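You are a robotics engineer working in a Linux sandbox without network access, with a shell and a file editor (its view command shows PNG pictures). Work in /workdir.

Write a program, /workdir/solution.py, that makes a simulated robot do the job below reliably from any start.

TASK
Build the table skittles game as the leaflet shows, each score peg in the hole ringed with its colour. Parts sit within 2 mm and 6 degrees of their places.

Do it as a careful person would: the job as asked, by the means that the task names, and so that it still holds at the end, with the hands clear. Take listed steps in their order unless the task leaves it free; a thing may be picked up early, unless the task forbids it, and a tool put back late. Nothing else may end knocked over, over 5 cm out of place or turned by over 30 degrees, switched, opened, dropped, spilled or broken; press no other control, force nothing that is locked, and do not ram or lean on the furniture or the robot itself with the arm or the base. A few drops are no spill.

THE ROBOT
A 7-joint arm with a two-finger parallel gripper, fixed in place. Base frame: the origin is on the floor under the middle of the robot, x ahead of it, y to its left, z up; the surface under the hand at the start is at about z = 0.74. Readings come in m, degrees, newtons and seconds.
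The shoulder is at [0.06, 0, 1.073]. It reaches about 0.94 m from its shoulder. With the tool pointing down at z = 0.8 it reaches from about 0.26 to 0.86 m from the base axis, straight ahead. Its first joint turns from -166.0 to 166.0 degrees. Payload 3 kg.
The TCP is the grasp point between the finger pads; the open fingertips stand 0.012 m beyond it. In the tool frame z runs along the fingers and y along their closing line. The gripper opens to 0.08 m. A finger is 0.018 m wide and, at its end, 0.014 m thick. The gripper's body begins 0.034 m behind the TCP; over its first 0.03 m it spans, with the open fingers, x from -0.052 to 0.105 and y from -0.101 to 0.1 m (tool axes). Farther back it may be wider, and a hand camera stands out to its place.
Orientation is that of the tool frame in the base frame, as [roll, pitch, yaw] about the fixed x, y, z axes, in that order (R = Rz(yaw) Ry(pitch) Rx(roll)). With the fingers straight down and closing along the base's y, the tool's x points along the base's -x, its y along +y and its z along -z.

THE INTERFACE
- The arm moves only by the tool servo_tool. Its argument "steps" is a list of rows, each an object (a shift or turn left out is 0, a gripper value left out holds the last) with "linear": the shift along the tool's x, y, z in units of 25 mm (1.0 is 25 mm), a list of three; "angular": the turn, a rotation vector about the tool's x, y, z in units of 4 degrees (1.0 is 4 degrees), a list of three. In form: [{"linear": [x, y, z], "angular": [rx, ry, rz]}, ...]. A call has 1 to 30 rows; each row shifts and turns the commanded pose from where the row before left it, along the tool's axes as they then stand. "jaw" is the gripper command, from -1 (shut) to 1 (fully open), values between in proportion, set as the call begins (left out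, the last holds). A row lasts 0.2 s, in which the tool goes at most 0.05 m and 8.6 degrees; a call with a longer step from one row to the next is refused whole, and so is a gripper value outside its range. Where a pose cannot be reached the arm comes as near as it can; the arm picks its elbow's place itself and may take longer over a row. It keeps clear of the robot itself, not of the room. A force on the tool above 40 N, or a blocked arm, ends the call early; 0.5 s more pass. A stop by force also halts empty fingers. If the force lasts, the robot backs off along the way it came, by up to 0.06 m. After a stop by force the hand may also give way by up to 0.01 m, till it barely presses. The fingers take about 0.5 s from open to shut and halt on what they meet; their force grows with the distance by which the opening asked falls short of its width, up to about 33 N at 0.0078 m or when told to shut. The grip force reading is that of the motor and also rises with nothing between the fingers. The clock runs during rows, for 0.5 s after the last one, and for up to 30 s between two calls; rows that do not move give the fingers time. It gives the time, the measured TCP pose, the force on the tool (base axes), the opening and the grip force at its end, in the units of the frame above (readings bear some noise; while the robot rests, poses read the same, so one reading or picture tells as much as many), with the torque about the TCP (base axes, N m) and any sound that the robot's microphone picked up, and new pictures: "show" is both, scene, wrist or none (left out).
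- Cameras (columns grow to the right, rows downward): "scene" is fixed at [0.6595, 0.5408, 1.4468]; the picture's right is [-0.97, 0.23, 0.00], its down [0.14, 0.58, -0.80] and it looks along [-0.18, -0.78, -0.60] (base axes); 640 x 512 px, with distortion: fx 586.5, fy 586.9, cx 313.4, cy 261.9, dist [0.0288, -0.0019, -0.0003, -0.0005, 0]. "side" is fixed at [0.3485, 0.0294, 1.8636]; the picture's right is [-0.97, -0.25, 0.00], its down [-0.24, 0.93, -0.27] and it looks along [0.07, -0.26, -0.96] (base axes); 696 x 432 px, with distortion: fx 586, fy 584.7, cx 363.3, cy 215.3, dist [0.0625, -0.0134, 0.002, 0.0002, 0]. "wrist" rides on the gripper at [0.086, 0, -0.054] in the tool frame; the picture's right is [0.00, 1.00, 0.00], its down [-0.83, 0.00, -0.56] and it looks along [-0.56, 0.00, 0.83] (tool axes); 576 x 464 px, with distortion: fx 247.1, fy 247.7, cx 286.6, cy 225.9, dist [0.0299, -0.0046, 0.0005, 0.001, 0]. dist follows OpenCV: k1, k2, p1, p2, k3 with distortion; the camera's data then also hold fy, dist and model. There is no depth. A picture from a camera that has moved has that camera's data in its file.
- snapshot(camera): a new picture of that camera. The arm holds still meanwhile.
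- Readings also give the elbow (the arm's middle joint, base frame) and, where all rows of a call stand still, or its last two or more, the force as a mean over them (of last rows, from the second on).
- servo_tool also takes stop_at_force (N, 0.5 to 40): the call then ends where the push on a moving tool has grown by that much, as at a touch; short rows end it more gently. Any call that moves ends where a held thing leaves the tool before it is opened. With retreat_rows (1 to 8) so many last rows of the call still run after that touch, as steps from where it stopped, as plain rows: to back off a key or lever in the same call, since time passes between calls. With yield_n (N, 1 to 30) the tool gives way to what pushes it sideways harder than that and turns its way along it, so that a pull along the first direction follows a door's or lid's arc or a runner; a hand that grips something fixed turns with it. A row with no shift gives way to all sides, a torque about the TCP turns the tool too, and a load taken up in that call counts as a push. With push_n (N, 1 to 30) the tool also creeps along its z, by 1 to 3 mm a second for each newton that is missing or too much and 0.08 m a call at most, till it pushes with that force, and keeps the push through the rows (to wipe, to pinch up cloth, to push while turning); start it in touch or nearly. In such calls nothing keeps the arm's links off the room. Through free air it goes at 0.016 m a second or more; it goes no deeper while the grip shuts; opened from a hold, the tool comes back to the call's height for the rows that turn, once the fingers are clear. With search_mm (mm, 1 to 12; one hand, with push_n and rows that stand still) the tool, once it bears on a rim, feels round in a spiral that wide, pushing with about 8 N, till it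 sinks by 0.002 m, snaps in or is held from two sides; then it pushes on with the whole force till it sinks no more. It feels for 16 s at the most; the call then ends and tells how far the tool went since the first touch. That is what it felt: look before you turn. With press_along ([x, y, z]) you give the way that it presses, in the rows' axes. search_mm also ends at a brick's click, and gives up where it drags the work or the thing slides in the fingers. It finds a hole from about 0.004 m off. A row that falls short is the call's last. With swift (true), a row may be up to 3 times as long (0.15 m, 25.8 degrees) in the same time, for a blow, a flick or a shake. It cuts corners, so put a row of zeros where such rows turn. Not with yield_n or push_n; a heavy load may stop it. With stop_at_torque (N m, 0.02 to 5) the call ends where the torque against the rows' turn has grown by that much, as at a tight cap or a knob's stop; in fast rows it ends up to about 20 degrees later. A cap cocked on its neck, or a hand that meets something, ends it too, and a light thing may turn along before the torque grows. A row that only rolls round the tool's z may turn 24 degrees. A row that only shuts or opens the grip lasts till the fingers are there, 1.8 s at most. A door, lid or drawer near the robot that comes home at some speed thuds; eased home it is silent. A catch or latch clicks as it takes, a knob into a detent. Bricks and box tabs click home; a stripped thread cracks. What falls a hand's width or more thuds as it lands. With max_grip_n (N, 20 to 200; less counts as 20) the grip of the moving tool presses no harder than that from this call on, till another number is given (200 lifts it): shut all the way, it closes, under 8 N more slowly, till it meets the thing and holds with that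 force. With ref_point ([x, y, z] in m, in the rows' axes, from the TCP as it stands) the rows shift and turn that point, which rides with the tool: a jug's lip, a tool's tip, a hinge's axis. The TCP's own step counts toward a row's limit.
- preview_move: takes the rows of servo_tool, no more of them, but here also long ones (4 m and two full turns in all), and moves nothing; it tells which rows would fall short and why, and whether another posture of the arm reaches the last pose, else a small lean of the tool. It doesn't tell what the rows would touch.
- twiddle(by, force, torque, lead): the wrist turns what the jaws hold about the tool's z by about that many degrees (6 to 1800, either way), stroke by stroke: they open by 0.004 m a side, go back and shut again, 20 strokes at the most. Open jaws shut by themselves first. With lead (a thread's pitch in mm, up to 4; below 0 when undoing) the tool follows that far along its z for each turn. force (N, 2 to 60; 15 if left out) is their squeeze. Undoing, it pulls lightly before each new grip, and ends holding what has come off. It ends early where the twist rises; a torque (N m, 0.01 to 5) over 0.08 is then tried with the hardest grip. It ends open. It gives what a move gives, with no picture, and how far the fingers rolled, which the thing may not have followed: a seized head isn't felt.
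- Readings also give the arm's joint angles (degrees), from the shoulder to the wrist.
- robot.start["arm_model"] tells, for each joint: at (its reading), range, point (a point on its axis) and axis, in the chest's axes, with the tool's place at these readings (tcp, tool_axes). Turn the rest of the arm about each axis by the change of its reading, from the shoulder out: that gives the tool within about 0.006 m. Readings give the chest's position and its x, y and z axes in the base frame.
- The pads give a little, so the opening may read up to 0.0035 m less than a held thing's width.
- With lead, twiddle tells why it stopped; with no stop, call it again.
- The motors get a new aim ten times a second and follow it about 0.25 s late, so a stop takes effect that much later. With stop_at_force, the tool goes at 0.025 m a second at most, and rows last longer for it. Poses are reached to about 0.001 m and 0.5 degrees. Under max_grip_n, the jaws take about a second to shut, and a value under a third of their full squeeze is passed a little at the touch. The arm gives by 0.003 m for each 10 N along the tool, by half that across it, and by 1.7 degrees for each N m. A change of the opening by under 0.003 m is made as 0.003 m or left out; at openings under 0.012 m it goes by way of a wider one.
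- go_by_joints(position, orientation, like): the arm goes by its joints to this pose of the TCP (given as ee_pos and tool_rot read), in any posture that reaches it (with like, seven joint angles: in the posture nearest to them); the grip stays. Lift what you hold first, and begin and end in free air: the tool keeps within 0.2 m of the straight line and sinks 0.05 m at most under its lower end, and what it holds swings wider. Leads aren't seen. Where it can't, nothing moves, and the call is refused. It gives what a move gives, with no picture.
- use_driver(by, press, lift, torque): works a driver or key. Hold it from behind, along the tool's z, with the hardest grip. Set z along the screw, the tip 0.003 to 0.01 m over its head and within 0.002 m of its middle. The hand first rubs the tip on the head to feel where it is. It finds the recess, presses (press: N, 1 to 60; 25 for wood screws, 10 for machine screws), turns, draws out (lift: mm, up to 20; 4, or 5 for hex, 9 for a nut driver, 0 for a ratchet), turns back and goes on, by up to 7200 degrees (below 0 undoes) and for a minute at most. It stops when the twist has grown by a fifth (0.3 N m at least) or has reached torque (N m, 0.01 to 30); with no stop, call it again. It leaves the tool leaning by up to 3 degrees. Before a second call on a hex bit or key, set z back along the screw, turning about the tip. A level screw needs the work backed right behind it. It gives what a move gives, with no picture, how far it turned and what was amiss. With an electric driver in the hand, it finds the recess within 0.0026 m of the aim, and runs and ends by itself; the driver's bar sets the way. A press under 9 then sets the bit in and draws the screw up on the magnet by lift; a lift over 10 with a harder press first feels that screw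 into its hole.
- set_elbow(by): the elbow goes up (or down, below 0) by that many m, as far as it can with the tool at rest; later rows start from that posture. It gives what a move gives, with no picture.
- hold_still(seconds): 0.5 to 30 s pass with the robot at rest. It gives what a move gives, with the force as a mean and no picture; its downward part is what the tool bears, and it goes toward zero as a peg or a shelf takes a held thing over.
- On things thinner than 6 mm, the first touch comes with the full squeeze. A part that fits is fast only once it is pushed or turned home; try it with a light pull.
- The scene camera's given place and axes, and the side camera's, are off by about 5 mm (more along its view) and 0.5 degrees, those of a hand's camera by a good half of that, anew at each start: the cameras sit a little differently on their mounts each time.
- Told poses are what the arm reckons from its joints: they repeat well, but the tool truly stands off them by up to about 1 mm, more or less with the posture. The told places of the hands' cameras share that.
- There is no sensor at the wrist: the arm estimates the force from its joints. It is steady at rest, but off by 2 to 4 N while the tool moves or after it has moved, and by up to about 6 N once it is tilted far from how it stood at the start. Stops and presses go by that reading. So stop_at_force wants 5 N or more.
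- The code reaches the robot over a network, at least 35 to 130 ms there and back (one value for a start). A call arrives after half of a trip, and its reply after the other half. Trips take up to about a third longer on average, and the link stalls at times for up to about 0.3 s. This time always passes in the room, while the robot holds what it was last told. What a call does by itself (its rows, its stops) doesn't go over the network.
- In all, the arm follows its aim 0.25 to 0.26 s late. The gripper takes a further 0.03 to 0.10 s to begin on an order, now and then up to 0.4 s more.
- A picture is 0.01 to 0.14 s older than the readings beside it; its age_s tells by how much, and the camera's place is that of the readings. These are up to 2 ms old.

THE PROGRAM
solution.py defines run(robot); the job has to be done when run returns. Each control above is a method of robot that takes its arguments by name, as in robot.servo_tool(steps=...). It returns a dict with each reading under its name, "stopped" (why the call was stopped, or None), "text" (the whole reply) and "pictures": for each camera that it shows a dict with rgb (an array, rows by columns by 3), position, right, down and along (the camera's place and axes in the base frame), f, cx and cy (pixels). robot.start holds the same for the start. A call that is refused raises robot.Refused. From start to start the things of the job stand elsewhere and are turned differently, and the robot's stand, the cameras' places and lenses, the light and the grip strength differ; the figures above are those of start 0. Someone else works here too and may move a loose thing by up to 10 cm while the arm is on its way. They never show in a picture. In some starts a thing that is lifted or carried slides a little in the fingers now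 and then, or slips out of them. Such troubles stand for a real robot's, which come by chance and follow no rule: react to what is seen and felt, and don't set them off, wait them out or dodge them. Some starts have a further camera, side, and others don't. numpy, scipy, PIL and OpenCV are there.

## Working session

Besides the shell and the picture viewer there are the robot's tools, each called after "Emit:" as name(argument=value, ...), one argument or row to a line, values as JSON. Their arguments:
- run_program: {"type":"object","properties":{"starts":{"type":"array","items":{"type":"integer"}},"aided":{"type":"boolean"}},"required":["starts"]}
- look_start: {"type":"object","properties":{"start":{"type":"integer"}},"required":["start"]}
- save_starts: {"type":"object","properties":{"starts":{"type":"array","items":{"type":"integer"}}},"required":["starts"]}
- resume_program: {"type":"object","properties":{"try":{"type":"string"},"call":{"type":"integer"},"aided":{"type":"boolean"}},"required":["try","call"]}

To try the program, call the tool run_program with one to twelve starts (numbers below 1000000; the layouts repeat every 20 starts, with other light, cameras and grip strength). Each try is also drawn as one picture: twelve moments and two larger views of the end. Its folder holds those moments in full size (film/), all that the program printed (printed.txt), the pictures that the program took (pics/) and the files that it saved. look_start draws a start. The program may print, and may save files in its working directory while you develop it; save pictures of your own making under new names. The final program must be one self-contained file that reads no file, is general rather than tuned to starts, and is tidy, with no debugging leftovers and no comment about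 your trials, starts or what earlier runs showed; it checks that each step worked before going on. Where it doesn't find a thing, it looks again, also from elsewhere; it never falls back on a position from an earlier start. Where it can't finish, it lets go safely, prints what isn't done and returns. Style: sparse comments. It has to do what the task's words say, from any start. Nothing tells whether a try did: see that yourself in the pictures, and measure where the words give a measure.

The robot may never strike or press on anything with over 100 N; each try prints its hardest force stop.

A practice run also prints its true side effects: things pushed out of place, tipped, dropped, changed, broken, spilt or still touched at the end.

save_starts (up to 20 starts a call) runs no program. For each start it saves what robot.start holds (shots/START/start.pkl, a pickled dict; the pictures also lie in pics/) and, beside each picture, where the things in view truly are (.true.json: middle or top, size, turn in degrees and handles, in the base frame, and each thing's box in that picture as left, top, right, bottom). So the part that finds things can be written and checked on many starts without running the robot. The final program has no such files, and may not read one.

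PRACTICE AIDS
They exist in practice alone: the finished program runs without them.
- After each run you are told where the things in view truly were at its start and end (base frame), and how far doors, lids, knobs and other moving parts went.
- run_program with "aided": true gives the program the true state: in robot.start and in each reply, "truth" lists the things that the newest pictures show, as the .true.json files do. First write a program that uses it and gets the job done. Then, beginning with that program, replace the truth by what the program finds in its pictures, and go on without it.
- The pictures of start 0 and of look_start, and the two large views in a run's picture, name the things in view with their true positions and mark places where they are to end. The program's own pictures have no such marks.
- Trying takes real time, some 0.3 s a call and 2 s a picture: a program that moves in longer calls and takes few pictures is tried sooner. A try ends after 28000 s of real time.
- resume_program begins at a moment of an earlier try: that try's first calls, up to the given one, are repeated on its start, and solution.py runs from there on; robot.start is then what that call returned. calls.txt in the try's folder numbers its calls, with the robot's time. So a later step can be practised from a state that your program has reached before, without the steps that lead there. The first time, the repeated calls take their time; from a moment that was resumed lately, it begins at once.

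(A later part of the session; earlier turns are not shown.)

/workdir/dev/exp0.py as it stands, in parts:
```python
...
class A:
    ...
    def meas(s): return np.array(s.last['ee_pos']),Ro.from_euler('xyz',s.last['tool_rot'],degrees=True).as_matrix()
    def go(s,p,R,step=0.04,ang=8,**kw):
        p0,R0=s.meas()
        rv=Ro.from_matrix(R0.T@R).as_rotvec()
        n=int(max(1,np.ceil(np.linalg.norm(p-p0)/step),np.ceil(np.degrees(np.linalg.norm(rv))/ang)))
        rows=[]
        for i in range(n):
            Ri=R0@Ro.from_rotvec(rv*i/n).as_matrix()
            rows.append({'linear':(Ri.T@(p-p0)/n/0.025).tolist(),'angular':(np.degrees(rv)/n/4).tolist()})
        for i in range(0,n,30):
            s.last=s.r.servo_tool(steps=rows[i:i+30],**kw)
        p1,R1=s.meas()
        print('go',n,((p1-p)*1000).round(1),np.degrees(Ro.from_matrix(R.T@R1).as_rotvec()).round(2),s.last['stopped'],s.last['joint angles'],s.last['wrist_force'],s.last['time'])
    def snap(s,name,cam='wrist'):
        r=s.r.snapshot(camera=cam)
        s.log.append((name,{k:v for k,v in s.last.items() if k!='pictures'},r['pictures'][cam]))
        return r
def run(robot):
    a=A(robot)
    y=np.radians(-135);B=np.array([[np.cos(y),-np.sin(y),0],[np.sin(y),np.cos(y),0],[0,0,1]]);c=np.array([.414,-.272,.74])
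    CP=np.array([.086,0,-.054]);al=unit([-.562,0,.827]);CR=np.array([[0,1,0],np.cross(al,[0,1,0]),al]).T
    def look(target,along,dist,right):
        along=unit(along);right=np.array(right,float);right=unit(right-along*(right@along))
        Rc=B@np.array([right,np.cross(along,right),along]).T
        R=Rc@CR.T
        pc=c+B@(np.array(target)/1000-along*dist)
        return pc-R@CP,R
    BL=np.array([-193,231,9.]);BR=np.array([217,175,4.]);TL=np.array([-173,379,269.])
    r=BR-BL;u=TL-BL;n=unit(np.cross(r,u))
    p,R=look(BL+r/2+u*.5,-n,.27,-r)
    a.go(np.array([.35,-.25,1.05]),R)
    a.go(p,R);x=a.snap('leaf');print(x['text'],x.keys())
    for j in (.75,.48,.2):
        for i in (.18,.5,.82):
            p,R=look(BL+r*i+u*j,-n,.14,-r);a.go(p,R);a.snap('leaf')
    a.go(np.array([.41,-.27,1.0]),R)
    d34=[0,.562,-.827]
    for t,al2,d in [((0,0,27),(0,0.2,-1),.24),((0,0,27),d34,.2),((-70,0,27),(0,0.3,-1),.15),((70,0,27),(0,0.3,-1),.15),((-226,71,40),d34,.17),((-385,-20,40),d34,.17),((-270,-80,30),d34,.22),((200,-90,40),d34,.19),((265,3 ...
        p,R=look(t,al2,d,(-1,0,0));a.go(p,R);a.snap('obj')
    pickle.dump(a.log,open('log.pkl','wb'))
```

View /workdir/v/a.png

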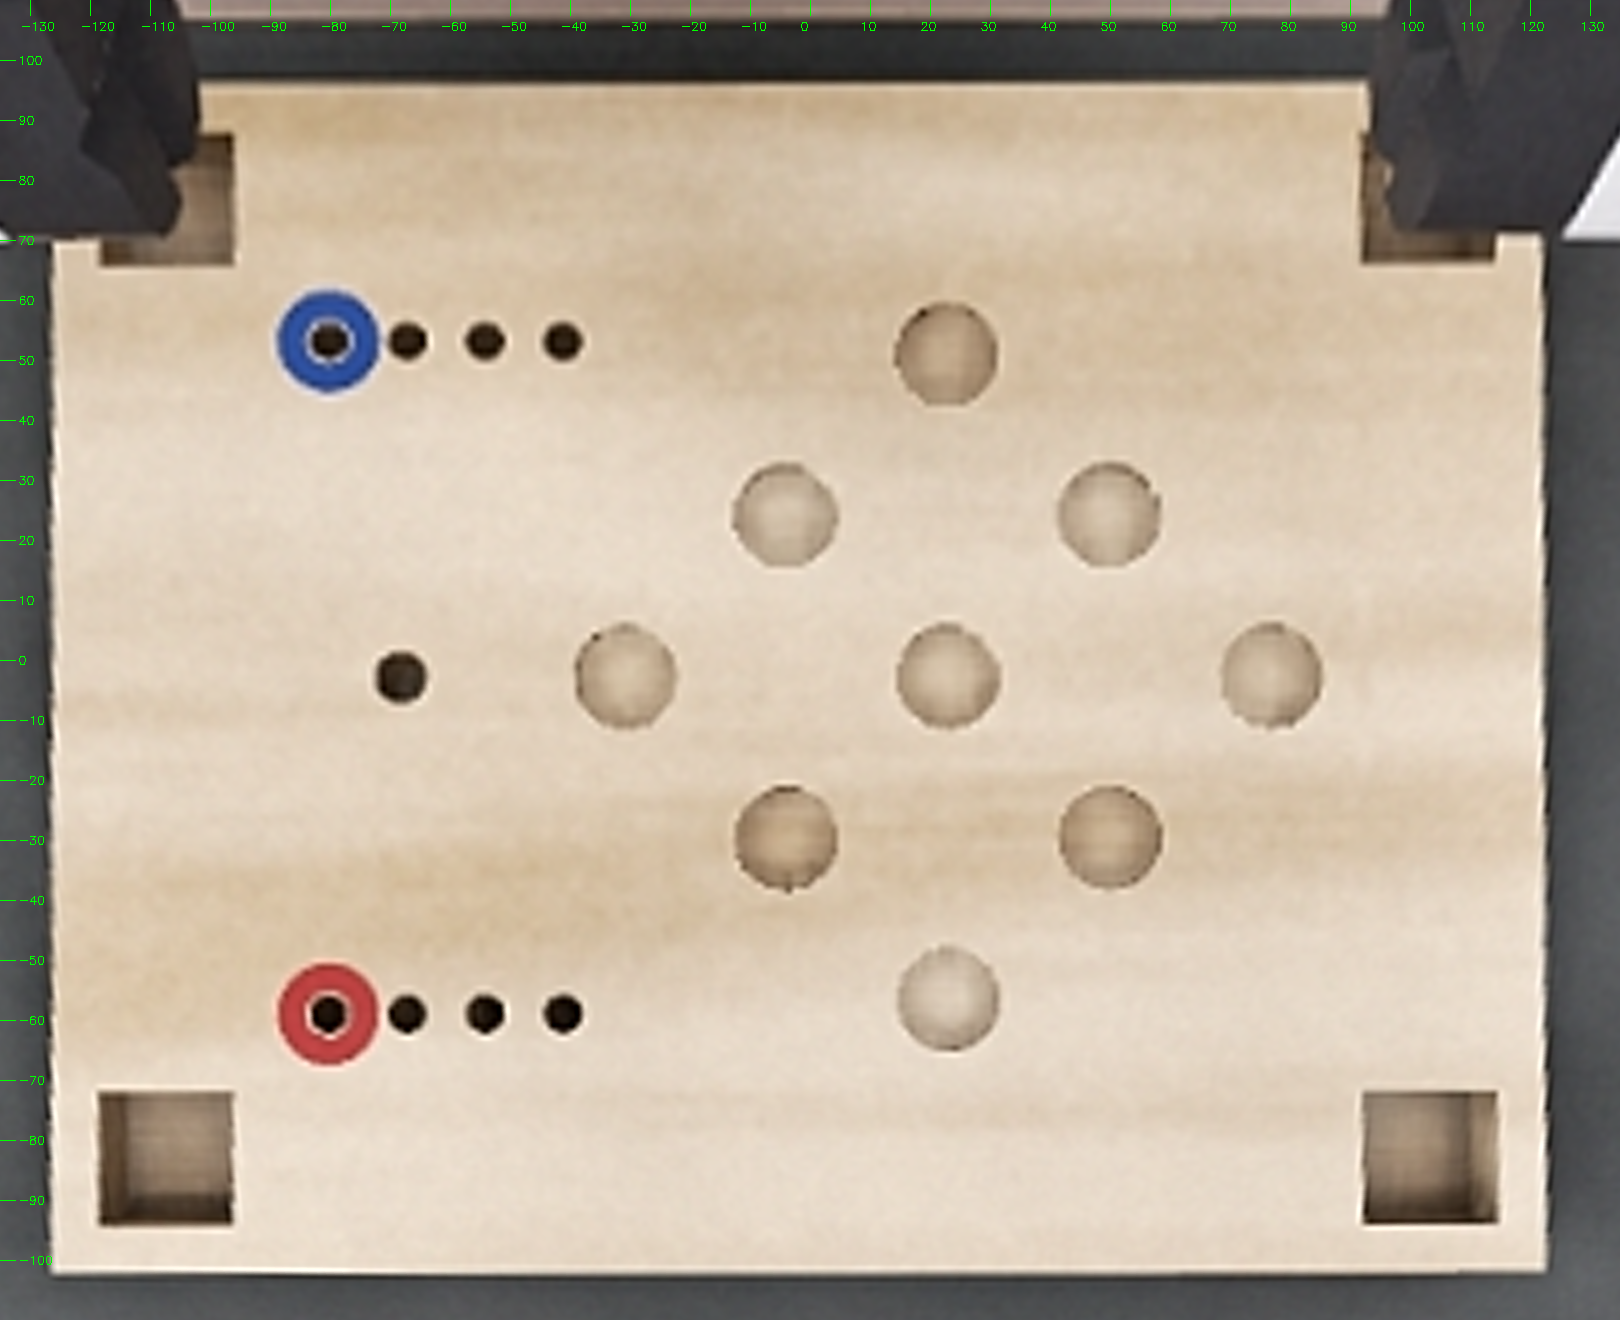

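View /workdir/v/b.png

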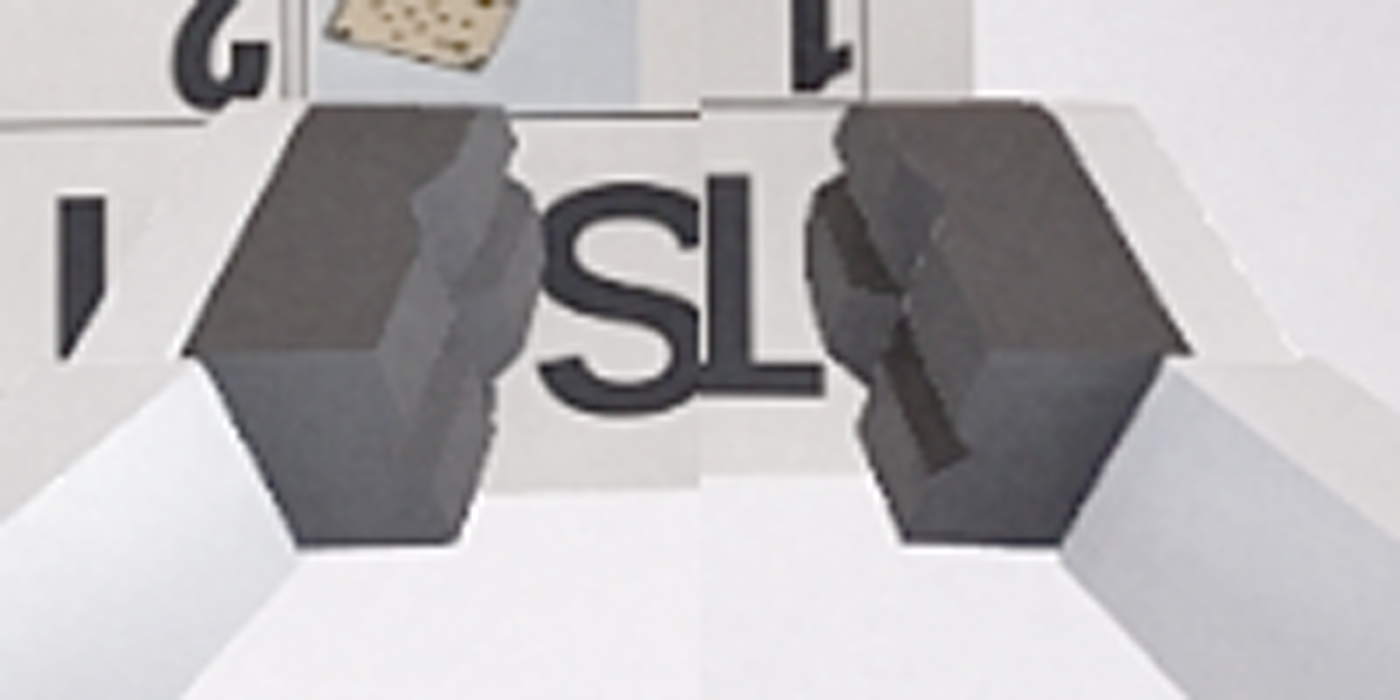

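```bash
cd /workdir; python3 - <<'E'
s=open('dev/exp0.py').read()
head=s[:s.index('    BL=np.array')]
head=head.replace("        for i in range(0,n,30):","        rows+=[{'linear':[0,0,0]}]*2;n+=2\n        for i in range(0,n,30):").replace("print('go',n,","0 and print('go',n,")
open('dev/head0.py','w').write(head)
body='''
    def rz(d): return Ro.from_euler('z',d,degrees=True).as_matrix()
    d34=np.array([0,.562,-.827])
    p,R=look((0,0,27),d34,.25,(-1,0,0));a.go(p+[0,0,.05],R)
    out=[]
    for yaw,tilt,d in [(0,34,.2),(0,10,.2),(45,34,.18),(90,34,.2),(90,10,.2),(130,30,.2),(45,15,.25),(0,25,.14),(-45,34,.18),(-90,34,.2),(-90,10,.2),(-120,30,.2),(0,50,.2),(0,20,.3)]:
        al2=rz(yaw)@np.array([0,np.sin(np.radians(tilt)),-np.cos(np.radians(tilt))])
        p,R=look((0,0,27),al2,d,rz(yaw)@np.array([-1,0,0]));a.go(p,R);a.snap('cal')
        print(yaw,tilt,((a.meas()[0]-p)*1000).round(1),a.last['joint angles'])
    p,R=look((0,0,27),d34,.2,(-1,0,0));a.go(p,R)
    def st(rows,**k):
        a.last=robot.servo_tool(steps=rows,**k);q,Q=a.meas()
        print(len(rows),rows[0],(R.T@(q-p)*1000).round(1),np.degrees(Ro.from_matrix(R.T@Q).as_rotvec()).round(2),a.last['wrist_force'],a.last['time'])
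    Z={'linear':[0,0,0]}
    st([Z]);st([Z]*5)
    for i in range(6): st([{'linear':[.2/25,0,0]}])
    for i in range(6): st([{'linear':[-.2/25,0,0]}])
    for i in range(4): st([{'linear':[0,.3/25,0]}])
    for i in range(4): st([{'angular':[0,0,.2/4]}])
    for i in range(3): st([{'angular':[0,.3/4,0]}])
    st([{'linear':[0,0,1]}]);st([Z]);st([Z])
    st([{'linear':[0,0,-1]}]);st([Z]);st([Z])
    print(robot.preview_move(steps=[{'linear':[-30,0,0]}]))
    print(robot.preview_move(steps=[{'linear':[-1,0,0]}]))
    def low(t,yaw,tilt,d,name):
        al2=rz(yaw)@np.array([0,np.sin(np.radians(tilt)),-np.cos(np.radians(tilt))])
        p,R=look(t,al2,d,rz(yaw)@np.array([-1,0,0]))
        q,Q=a.meas();a.go(np.array([q[0],q[1],.95]),Q);a.go(np.array([p[0],p[1],.95]),R);a.go(p,R);a.snap(name)
    low((-226,71,33),-20,65,.13,'post')
    low((-226,71,33),20,45,.125,'post')
    low((-226,71,33),0,10,.15,'post')
    low((-170,117,33),-20,65,.13,'post')
    low((-190,-150,33),60,60,.13,'rail')
    low((174,-119,55),-60,72,.135,'king')
    low((204,-18,55),-70,72,.135,'small')
    low((278,13,35),20,68,.145,'top')
    pickle.dump(a.log,open('log.pkl','wb'))
'''
open('solution.py','w').write(head+body)
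E
```

```text
(no output)
```

Emit:
run_program(
  starts=[0],
)

```text
start 0: the program ran to its end; ended at 117 s after 95 calls; force stops 0; side effects: none; picture: runs/004_start0/film.png
truly, at the start (base frame, m): skittle table middle [0.414, -0.272, 0.758], turned -135.0 degrees; corner post middle [0.79, -0.016, 0.764], turned 18.0 degrees; corner post middle [0.672, 0.014, 0.773], turned 140.0 degrees; corner post middle [0.624, -0.162, 0.773], turned 133.0 degrees; corner post middle [0.617, -0.235, 0.773], turned 82.0 degrees; long rail middle [0.499, 0.025, 0.766], turned -135.0 degrees; short rail middle [0.686, -0.044, 0.763], turned 46.0 degrees; long rail middle [0.528, -0.005, 0.766], turned -135.0 degrees; short rail middle [0.588, -0.064, 0.766], turned -135.0 degrees; small skittle middle [0.156, -0.322, 0.78], turned -163.0 degrees; small skittle middle [0.257, -0.404, 0.78], turned 66.0 degrees; small skittle middle [0.12, -0.591, 0.771], turned 107.0 degrees; small skittle middle [0.011, -0.493, 0.771], turned 180.0 degrees; king skittle middle [0.207, -0.311, 0.786], turned 67.0 degrees; small skittle middle [0.175, -0.633, 0.771], turned -109.0 degrees; small skittle middle [0.187, -0.38, 0.78], turned 30.0 degrees
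truly, at the end (base frame, m): skittle table middle [0.414, -0.272, 0.758], turned -135.0 degrees; corner post middle [0.79, -0.016, 0.764], turned 18.0 degrees; corner post middle [0.672, 0.014, 0.773], turned 140.0 degrees; corner post middle [0.624, -0.162, 0.773], turned 133.0 degrees; corner post middle [0.617, -0.235, 0.773], turned 82.0 degrees; long rail middle [0.499, 0.025, 0.766], turned -135.0 degrees; short rail middle [0.686, -0.044, 0.763], turned 46.0 degrees; long rail middle [0.528, -0.005, 0.766], turned -135.0 degrees; short rail middle [0.588, -0.064, 0.766], turned -135.0 degrees; small skittle middle [0.156, -0.322, 0.78], turned -163.0 degrees; small skittle middle [0.257, -0.404, 0.78], turned 66.0 degrees; small skittle middle [0.12, -0.591, 0.771], turned 107.0 degrees; small skittle middle [0.011, -0.493, 0.771], turned 180.0 degrees; king skittle middle [0.207, -0.311, 0.786], turned 67.0 degrees; small skittle middle [0.175, -0.633, 0.771], turned -109.0 degrees; small skittle middle [0.187, -0.38, 0.78], turned 30.0 degrees
[0.008, 0, 0]} [ 1.2 -0.1 -0.1] [ 0.  -0.  -0.3] [-0.5, 0.7, 1.0] 47.2
1 {'linear': [0.008, 0, 0]} [ 1.1 -0.1 -0.2] [ 0.  -0.  -0.3] [-0.5, 0.6, 1.0] 48.0
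1 {'linear': [-0.008, 0, 0]} [ 1.1 -0.1 -0.2] [ 0.  -0.  -0.3] [-0.6, 0.7, 1.1] 48.8
1 {'linear': [-0.008, 0, 0]} [ 1.1 -0.1 -0.2] [ 0.  -0.  -0.3] [-0.6, 0.7, 1.2] 49.6
1 {'linear': [-0.008, 0, 0]} [ 1.1 -0.1 -0.2] [ 0.  -0.  -0.3] [-0.5, 0.8, 1.2] 50.5
1 {'linear': [-0.008, 0, 0]} [ 0.1  0.4 -0.3] [ 0.  -0.  -0.3] [-0.6, 0.6, 1.1] 51.3
1 {'linear': [-0.008, 0, 0]} [ 0.1  0.4 -0.3] [ 0.  -0.  -0.3] [-0.7, 0.4, 1.0] 52.1
1 {'linear': [-0.008, 0, 0]} [ 0.1  0.4 -0.3] [ 0.  -0.  -0.3] [-0.7, 0.6, 1.0] 52.9
1 {'linear': [0, 0.012, 0]} [ 0.1  0.4 -0.3] [ 0.  -0.  -0.3] [-0.6, 0.5, 1.0] 53.8
1 {'linear': [0, 0.012, 0]} [ 0.1  0.4 -0.3] [ 0.  -0.  -0.3] [-0.6, 0.6, 1.0] 54.6
1 {'linear': [0, 0.012, 0]} [ 0.1  0.4 -0.3] [ 0.  -0.  -0.3] [-0.6, 0.6, 0.9] 55.4
1 {'linear': [0, 0.012, 0]} [ 0.   1.3 -0.2] [ 0.  -0.  -0.3] [-0.9, 0.5, 0.7] 56.2
1 {'angular': [0, 0, 0.05]} [ 0.1  1.3 -0.2] [ 0.  -0.   0.2] [-0.9, 0.4, 0.5] 57.0
1 {'angular': [0, 0, 0.05]} [ 0.1  1.3 -0.2] [ 0.  -0.   0.2] [-0.9, 0.5, 0.6] 57.9
1 {'angular': [0, 0, 0.05]} [ 0.1  1.3 -0.2] [ 0.  -0.   0.2] [-0.9, 0.4, 0.6] 58.7
1 {'angular': [0, 0, 0.05]} [ 0.1  1.3 -0.2] [-0.  -0.   0.7] [-0.9, 0.7, 0.6] 59.5
1 {'angular': [0, 0.075, 0]} [ 0.1  1.3 -0.2] [-0.  -0.   0.7] [-0.9, 0.7, 0.5] 60.3
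1 {'angular': [0, 0.075, 0]} [-0.   1.2 -0.2] [0.3 0.4 0.7] [-0.9, 0.5, -0.1] 61.2
1 {'angular': [0, 0.075, 0]} [-0.   1.3 -0.2] [-0.2  0.7  0.7] [-0.5, 0.4, -0.2] 62.0
1 {'linear': [0, 0, 1]} [ 1.   1.2 25.3] [-0.01  0.9   0.7 ] [-0.7, -0.2, 0.6] 62.8
1 {'linear': [0, 0, 0]} [ 1.1  1.6 25.1] [-0.1  0.9  0.6] [-0.3, -0.3, 0.7] 63.6
1 {'linear': [0, 0, 0]} [ 1.   1.6 25.1] [-0.1  0.9  0.6] [-0.2, -0.3, 0.7] 64.5
1 {'linear': [0, 0, -1]} [-0.1  1.1 -0.2] [-0.1  0.9  0.6] [-0.2, 0.0, 0.1] 65.5
1 {'linear': [0, 0, 0]} [-0.   1.5 -0.1] [-0.1  0.9  0.6] [0.0, -0.2, 0.1] 66.3
1 {'linear': [0, 0, 0]} [-0.   1.5 -0.1] [-0.1  0.9  0.6] [0.0, -0.1, 0.1] 67.2
{'stopped': None, 'text': 'would fall short: row 1 (row 1: the arm is stretched; short by 0.364 m and 0.0 degrees; no clear posture reaches the last pose from here)', 'would fall short': 'row 1 (row 1: the arm is stretched; short by 0.364 m and 0.0 degrees; no clear posture reaches the last pose from here)', 'pictures': {}}
{'stopped': None, 'text': 'every row is in reach', 'every row is in reach': '', 'pictures': {}}
```

```bash
cd /workdir; cat runs/004_start0/printed.txt
```

```text
0 34 [-0.2 -0.5  0.1] [-66.7, 0.2, 29.5, 152.5, 0.0, 27.5, 7.9]
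0 10 [-0.3 -0.6 -0.3] [-68.1, 18.8, 29.9, 125.0, -7.2, 62.9, 11.9]
45 34 [ 0.4 -0.2  0.6] [-74.0, 5.8, 34.1, 149.7, -7.9, 26.0, -33.0]
90 34 [ 0.1  0.6 -0.3] [-77.3, 4.1, 35.8, 148.3, -5.6, 28.7, -81.7]
90 10 [-0.6  0.1  0.7] [-68.0, 9.3, 38.8, 140.5, -41.3, 47.3, -41.6]
130 30 [-0.1 -0.1 -0.9] [-81.6, 5.9, 41.2, 147.0, -16.3, 27.1, -111.2]
45 15 [0.7 0.  0.7] [-69.8, 4.2, 36.0, 134.8, -15.3, 58.9, -23.6]
0 25 [-0.9  0.6 -0.2] [-71.3, 18.9, 31.3, 137.6, -14.9, 36.4, 17.6]
-45 34 [ 0.5 -0.3  0.7] [-64.6, 5.8, 27.6, 149.3, -5.9, 25.9, 58.2]
-90 34 [-0.1 -0.1 -0. ] [-58.5, 4.5, 23.6, 147.0, -3.6, 28.9, 103.0]
-90 10 [-0.1  0.4 -1. ] [-69.1, 5.2, 23.8, 145.7, 39.4, 36.4, 56.2]
-120 30 [ 0.  -0.4  0.3] [48.4, 34.4, -80.4, 142.8, 58.6, 44.3, 87.7]
0 50 [ 0.3  0.3 -0.4] [70.4, 6.0, -96.5, 164.9, 35.4, 1.1, -15.8]
0 20 [-0.7 -0.7  0.2] [70.5, 22.3, -110.0, 139.2, 23.6, 65.8, -11.6]
1 {'linear': [0, 0, 0]} [ 0.1  0.4 -0.4] [ 0.  -0.  -0.3] [-0.6, 0.7, 1.2] 41.4
5 {'linear': [0, 0, 0]} [ 0.1  0.4 -0.4] [ 0.  -0.  -0.3] [-0.6, 0.8, 1.1] 43.0
1 {'linear': [0.008, 0, 0]} [ 0.1  0.4 -0.4] [ 0.  -0.  -0.3] [-0.5, 0.8, 1.3] 43.9
1 {'linear': [0.008, 0, 0]} [ 0.1  0.4 -0.4] [ 0.  -0.  -0.3] [-0.5, 0.9, 1.2] 44.7
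1 {'linear': [0.008, 0, 0]} [ 0.1  0.4 -0.4] [ 0.  -0.  -0.3] [-0.6, 0.8, 1.1] 45.5
1 {'linear': [0.008, 0, 0]} [ 0.1  0.4 -0.4] [ 0.  -0.  -0.3] [-0.7, 0.7, 1.2] 46.3
1 {'linear': [0.008, 0, 0]} [ 1.2 -0.1 -0.1] [ 0.  -0.  -0.3] [-0.5, 0.7, 1.0] 47.2
1 {'linear': [0.008, 0, 0]} [ 1.1 -0.1 -0.2] [ 0.  -0.  -0.3] [-0.5, 0.6, 1.0] 48.0
1 {'linear': [-0.008, 0, 0]} [ 1.1 -0.1 -0.2] [ 0.  -0.  -0.3] [-0.6, 0.7, 1.1] 48.8
1 {'linear': [-0.008, 0, 0]} [ 1.1 -0.1 -0.2] [ 0.  -0.  -0.3] [-0.6, 0.7, 1.2] 49.6
1 {'linear': [-0.008, 0, 0]} [ 1.1 -0.1 -0.2] [ 0.  -0.  -0.3] [-0.5, 0.8, 1.2] 50.5
1 {'linear': [-0.008, 0, 0]} [ 0.1  0.4 -0.3] [ 0.  -0.  -0.3] [-0.6, 0.6, 1.1] 51.3
1 {'linear': [-0.008, 0, 0]} [ 0.1  0.4 -0.3] [ 0.  -0.  -0.3] [-0.7, 0.4, 1.0] 52.1
1 {'linear': [-0.008, 0, 0]} [ 0.1  0.4 -0.3] [ 0.  -0.  -0.3] [-0.7, 0.6, 1.0] 52.9
1 {'linear': [0, 0.012, 0]} [ 0.1  0.4 -0.3] [ 0.  -0.  -0.3] [-0.6, 0.5, 1.0] 53.8
1 {'linear': [0, 0.012, 0]} [ 0.1  0.4 -0.3] [ 0.  -0.  -0.3] [-0.6, 0.6, 1.0] 54.6
1 {'linear': [0, 0.012, 0]} [ 0.1  0.4 -0.3] [ 0.  -0.  -0.3] [-0.6, 0.6, 0.9] 55.4
1 {'linear': [0, 0.012, 0]} [ 0.   1.3 -0.2] [ 0.  -0.  -0.3] [-0.9, 0.5, 0.7] 56.2
1 {'angular': [0, 0, 0.05]} [ 0.1  1.3 -0.2] [ 0.  -0.   0.2] [-0.9, 0.4, 0.5] 57.0
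1 {'angular': [0, 0, 0.05]} [ 0.1  1.3 -0.2] [ 0.  -0.   0.2] [-0.9, 0.5, 0.6] 57.9
1 {'angular': [0, 0, 0.05]} [ 0.1  1.3 -0.2] [ 0.  -0.   0.2] [-0.9, 0.4, 0.6] 58.7
1 {'angular': [0, 0, 0.05]} [ 0.1  1.3 -0.2] [-0.  -0.   0.7] [-0.9, 0.7, 0.6] 59.5
1 {'angular': [0, 0.075, 0]} [ 0.1  1.3 -0.2] [-0.  -0.   0.7] [-0.9, 0.7, 0.5] 60.3
1 {'angular': [0, 0.075, 0]} [-0.   1.2 -0.2] [0.3 0.4 0.7] [-0.9, 0.5, -0.1] 61.2
1 {'angular': [0, 0.075, 0]} [-0.   1.3 -0.2] [-0.2  0.7  0.7] [-0.5, 0.4, -0.2] 62.0
1 {'linear': [0, 0, 1]} [ 1.   1.2 25.3] [-0.01  0.9   0.7 ] [-0.7, -0.2, 0.6] 62.8
1 {'linear': [0, 0, 0]} [ 1.1  1.6 25.1] [-0.1  0.9  0.6] [-0.3, -0.3, 0.7] 63.6
1 {'linear': [0, 0, 0]} [ 1.   1.6 25.1] [-0.1  0.9  0.6] [-0.2, -0.3, 0.7] 64.5
1 {'linear': [0, 0, -1]} [-0.1  1.1 -0.2] [-0.1  0.9  0.6] [-0.2, 0.0, 0.1] 65.5
1 {'linear': [0, 0, 0]} [-0.   1.5 -0.1] [-0.1  0.9  0.6] [0.0, -0.2, 0.1] 66.3
1 {'linear': [0, 0, 0]} [-0.   1.5 -0.1] [-0.1  0.9  0.6] [0.0, -0.1, 0.1] 67.2
{'stopped': None, 'text': 'would fall short: row 1 (row 1: the arm is stretched; short by 0.364 m and 0.0 degrees; no clear posture reaches the last pose from here)', 'would fall short': 'row 1 (row 1: the arm is stretched; short by 0.364 m and 0.0 degrees; no clear posture reaches the last pose from here)', 'pictures': {}}
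{'stopped': None, 'text': 'every row is in reach', 'every row is in reach': '', 'pictures': {}}
```

```bash
cd /workdir; python3 -c "
import pickle,cv2,numpy as np
L=pickle.load(open('runs/004_start0/log.pkl','rb'))
def f(l,g=1): return ((cv2.resize(np.rot90(l[2]['rgb'],2)[150:330,220:360],None,fx=3.5,fy=3.5,interpolation=cv2.INTER_CUBIC)/255.)**g*255).astype(np.uint8)
im=[f(L[i],.55 if i<18 else 1) for i in range(14,22)]
cv2.imwrite('v/a.png',np.vstack([np.hstack(im[:4]),np.hstack(im[4:])])[...,::-1])
"
```

```text
(no output)
```

View /workdir/v/a.png

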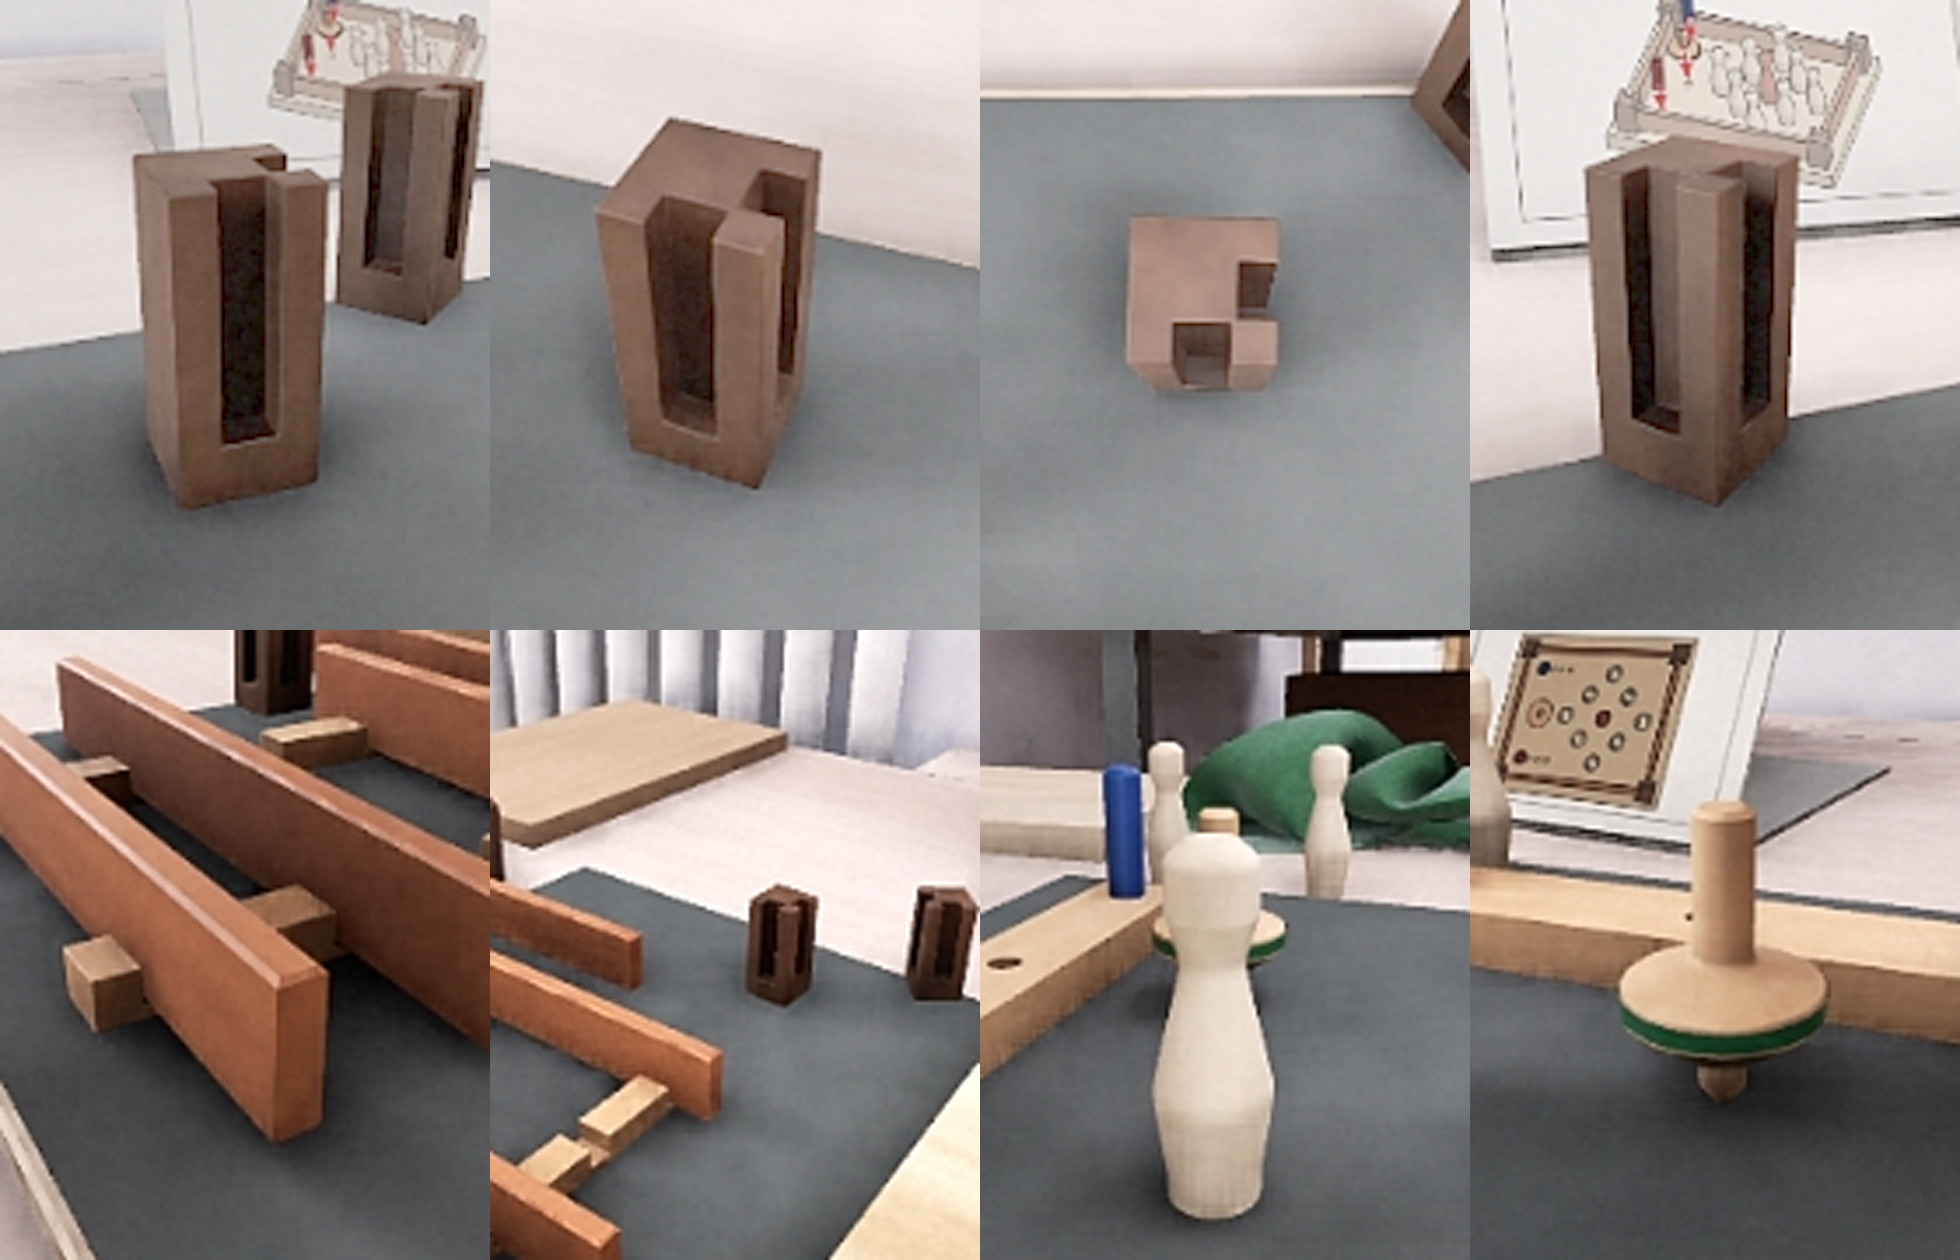

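```bash
cd /workdir; python3 - <<'E'
head=open('dev/head0.py').read()
body='''
    R=np.diag([-1.,1,-1]);p=np.array([.41,-.27,.87])
    a.go(p,R)
    def st(rows,tag,**k):
        a.last=robot.servo_tool(steps=rows,**k);q,Q=a.meas()
        print(tag,((q-p)*1000).round(1),a.last['tool_rot'],a.last['joint angles'],a.last['elbow'])
    Z={'linear':[0,0,0]}
    L=lambda x,y,z:{'linear':[-x/25,y/25,-z/25]}
    for i in range(14): st([L(.25,0,0)],f'x{(i+1)*.25}')
    for i in range(14): st([L(-.25,0,0)],f'x{3.5-(i+1)*.25}')
    for i in range(8): st([L(0,0,.25)],f'z{(i+1)*.25}')
    st([L(0,0,-2)],'z0')
    for i in range(4): st([L(0,0,3),L(0,0,-3)],'updown3')
    for i in range(3): st([L(0,0,3),Z,Z,L(0,0,-3),Z,Z],'updown3z')
    for i in range(3): st([L(0,0,20),Z,Z,L(0,0,-20),Z,Z],'updown20z')
    for i in range(3): st([L(20,0,0),Z,Z,L(-20,0,0),Z,Z],'x20z')
    for i in range(3): st([L(0,20,0),Z,Z,L(0,-20,0),Z,Z],'y20z')
    for i in range(6): st([L(0,0,3),Z,Z,L(.2,0,-3),Z,Z],f'ud x{(i+1)*.2:.1f}')
    st([L(-1.2,0,0)],'0')
    for i in range(8): st([L(0,0,-2)],f'z-{2*i+2}')
    for i in range(4): st([L(0,0,1)]*4,f'z-{12-4*i}')
    for i in range(4): st([L(0,0,-4)],f'sf z-{4*i+4}',stop_at_force=10)
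    a.last=robot.hold_still(seconds=3);print(a.last['text'])
'''
open('solution.py','w').write(head+body)
E
```

```text
(no output)
```

Emit:
run_program(
  starts=[0],
)

```text
start 0: the program ran to its end; ended at 91 s after 78 calls; force stops 0; side effects: none; picture: runs/005_start0/film.png
truly, at the start (base frame, m): skittle table middle [0.414, -0.272, 0.758], turned -135.0 degrees; corner post middle [0.79, -0.016, 0.764], turned 18.0 degrees; corner post middle [0.672, 0.014, 0.773], turned 140.0 degrees; corner post middle [0.624, -0.162, 0.773], turned 133.0 degrees; corner post middle [0.617, -0.235, 0.773], turned 82.0 degrees; long rail middle [0.499, 0.025, 0.766], turned -135.0 degrees; short rail middle [0.686, -0.044, 0.763], turned 46.0 degrees; long rail middle [0.528, -0.005, 0.766], turned -135.0 degrees; short rail middle [0.588, -0.064, 0.766], turned -135.0 degrees; small skittle middle [0.156, -0.322, 0.78], turned -163.0 degrees; small skittle middle [0.257, -0.404, 0.78], turned 66.0 degrees; small skittle middle [0.12, -0.591, 0.771], turned 107.0 degrees; small skittle middle [0.011, -0.493, 0.771], turned 180.0 degrees; king skittle middle [0.207, -0.311, 0.786], turned 67.0 degrees; small skittle middle [0.175, -0.633, 0.771], turned -109.0 degrees; small skittle middle [0.187, -0.38, 0.78], turned 30.0 degrees
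truly, at the end (base frame, m): skittle table middle [0.414, -0.272, 0.758], turned -135.0 degrees; corner post middle [0.79, -0.016, 0.764], turned 18.0 degrees; corner post middle [0.672, 0.014, 0.773], turned 140.0 degrees; corner post middle [0.624, -0.162, 0.773], turned 133.0 degrees; corner post middle [0.617, -0.235, 0.773], turned 82.0 degrees; long rail middle [0.499, 0.025, 0.766], turned -135.0 degrees; short rail middle [0.686, -0.044, 0.763], turned 46.0 degrees; long rail middle [0.528, -0.005, 0.766], turned -135.0 degrees; short rail middle [0.588, -0.064, 0.766], turned -135.0 degrees; small skittle middle [0.156, -0.322, 0.78], turned -163.0 degrees; small skittle middle [0.257, -0.404, 0.78], turned 66.0 degrees; small skittle middle [0.12, -0.591, 0.771], turned 107.0 degrees; small skittle middle [0.011, -0.493, 0.771], turned 180.0 degrees; king skittle middle [0.207, -0.311, 0.786], turned 67.0 degrees; small skittle middle [0.175, -0.633, 0.771], turned -109.0 degrees; small skittle middle [0.187, -0.38, 0.78], turned 30.0 degrees
8, 19.4, 148.4, -3.5, 27.1, -35.1] [0.1392, -0.0729, 1.3812]
ud x1.2 [1.1 0.  0.1] [180.0, 0.0, -179.9] [-57.5, 4.8, 19.4, 148.5, -3.5, 27.1, -35.1] [0.1392, -0.0729, 1.3812]
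0 [ 0.  -0.1  0. ] [180.0, 0.0, -179.9] [-57.5, 4.6, 19.4, 148.6, -3.4, 27.0, -35.3] [0.138, -0.072, 1.382]
z-2 [ 0.2  0.2 -2. ] [180.0, 0.0, -179.9] [-57.5, 5.0, 19.3, 148.6, -3.7, 26.7, -35.1] [0.14, -0.0739, 1.3808]
z-4 [ 0.1  0.  -4.4] [180.0, 0.0, -179.9] [-57.4, 5.4, 19.2, 148.6, -4.0, 26.4, -34.9] [0.1401, -0.0761, 1.3801]
z-6 [ 0.1  0.1 -5.9] [180.0, 0.0, -179.9] [-57.4, 5.7, 19.1, 148.6, -4.2, 26.1, -34.6] [0.141, -0.0769, 1.3801]
z-8 [ 0.   0.  -8.4] [180.0, 0.0, -179.9] [-57.3, 6.1, 18.9, 148.6, -4.6, 25.7, -34.4] [0.143, -0.0788, 1.3789]
z-10 [  0.1   0.  -10.4] [180.0, 0.0, -179.9] [-57.3, 6.5, 18.8, 148.6, -4.9, 25.4, -34.2] [0.144, -0.081, 1.3779]
z-12 [  0.   0. -12.] [180.0, 0.0, -179.9] [-57.2, 6.7, 18.8, 148.6, -5.1, 25.1, -34.0] [0.144, -0.082, 1.3781]
z-14 [  0.2   0.1 -14. ] [180.0, 0.0, -179.9] [-57.1, 7.1, 18.6, 148.6, -5.4, 24.8, -33.8] [0.145, -0.0842, 1.377]
z-16 [  0.2   0.  -16.2] [180.0, 0.0, -179.9] [-57.1, 7.4, 18.5, 148.5, -5.7, 24.5, -33.6] [0.146, -0.0849, 1.376]
z-12 [  0.1   0.2 -12.5] [180.0, 0.0, -179.9] [-57.1, 6.8, 18.7, 148.6, -5.2, 25.0, -34.0] [0.145, -0.082, 1.377]
z-8 [ 0.3  0.  -8.9] [180.0, 0.0, -179.9] [-57.2, 6.1, 18.8, 148.6, -4.6, 25.6, -34.4] [0.1432, -0.079, 1.3792]
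z-4 [ 0.   0.2 -4.4] [180.0, 0.0, -179.9] [-57.2, 5.4, 18.9, 148.6, -4.0, 26.3, -34.8] [0.141, -0.0759, 1.38]
z-0 [ 0.2  0.  -0.4] [180.0, 0.0, -179.9] [-57.2, 4.7, 19.1, 148.6, -3.4, 26.9, -35.2] [0.139, -0.0728, 1.3819]
sf z-4 [ 0.2  0.1 -4.9] [180.0, 0.0, -179.9] [-57.1, 5.5, 18.8, 148.6, -4.0, 26.3, -34.8] [0.1409, -0.0761, 1.38]
sf z-8 [ 0.3  0.1 -7.9] [180.0, 0.0, -179.9] [-57.0, 6.0, 18.7, 148.6, -4.4, 25.8, -34.5] [0.142, -0.0779, 1.3791]
sf z-12 [  0.    0.1 -12.2] [180.0, 0.0, -179.9] [-56.9, 6.7, 18.4, 148.6, -5.1, 25.1, -34.1] [0.145, -0.0821, 1.3779]
sf z-16 [  0.    0.  -15.6] [180.0, 0.0, -179.9] [-56.8, 7.3, 18.2, 148.6, -5.6, 24.5, -33.7] [0.1461, -0.0849, 1.3761]
time: 90.6
ee_pos: [0.41, -0.2701, 0.8545]
tool_rot: [180.0, 0.0, -179.9]
wrist_force: [-1.2, -0.5, 1.2]
mean force: [-1.23, -0.51, 1.17]
torque: [-0.02, -0.06, 0.15]
width: 0.0801
grasp_force: 0.0
joint angles: [-56.8, 7.3, 18.2, 148.6, -5.5, 24.5, -33.7]
elbow: [0.1461, -0.0849, 1.3761]
chest position: [0.0002, -0.0002, 1.0731]
chest axes: [[1.0, 0.0, 0.0], [0.0, 1.0, 0.0], [0.0, 0.0, 1.0]]
```

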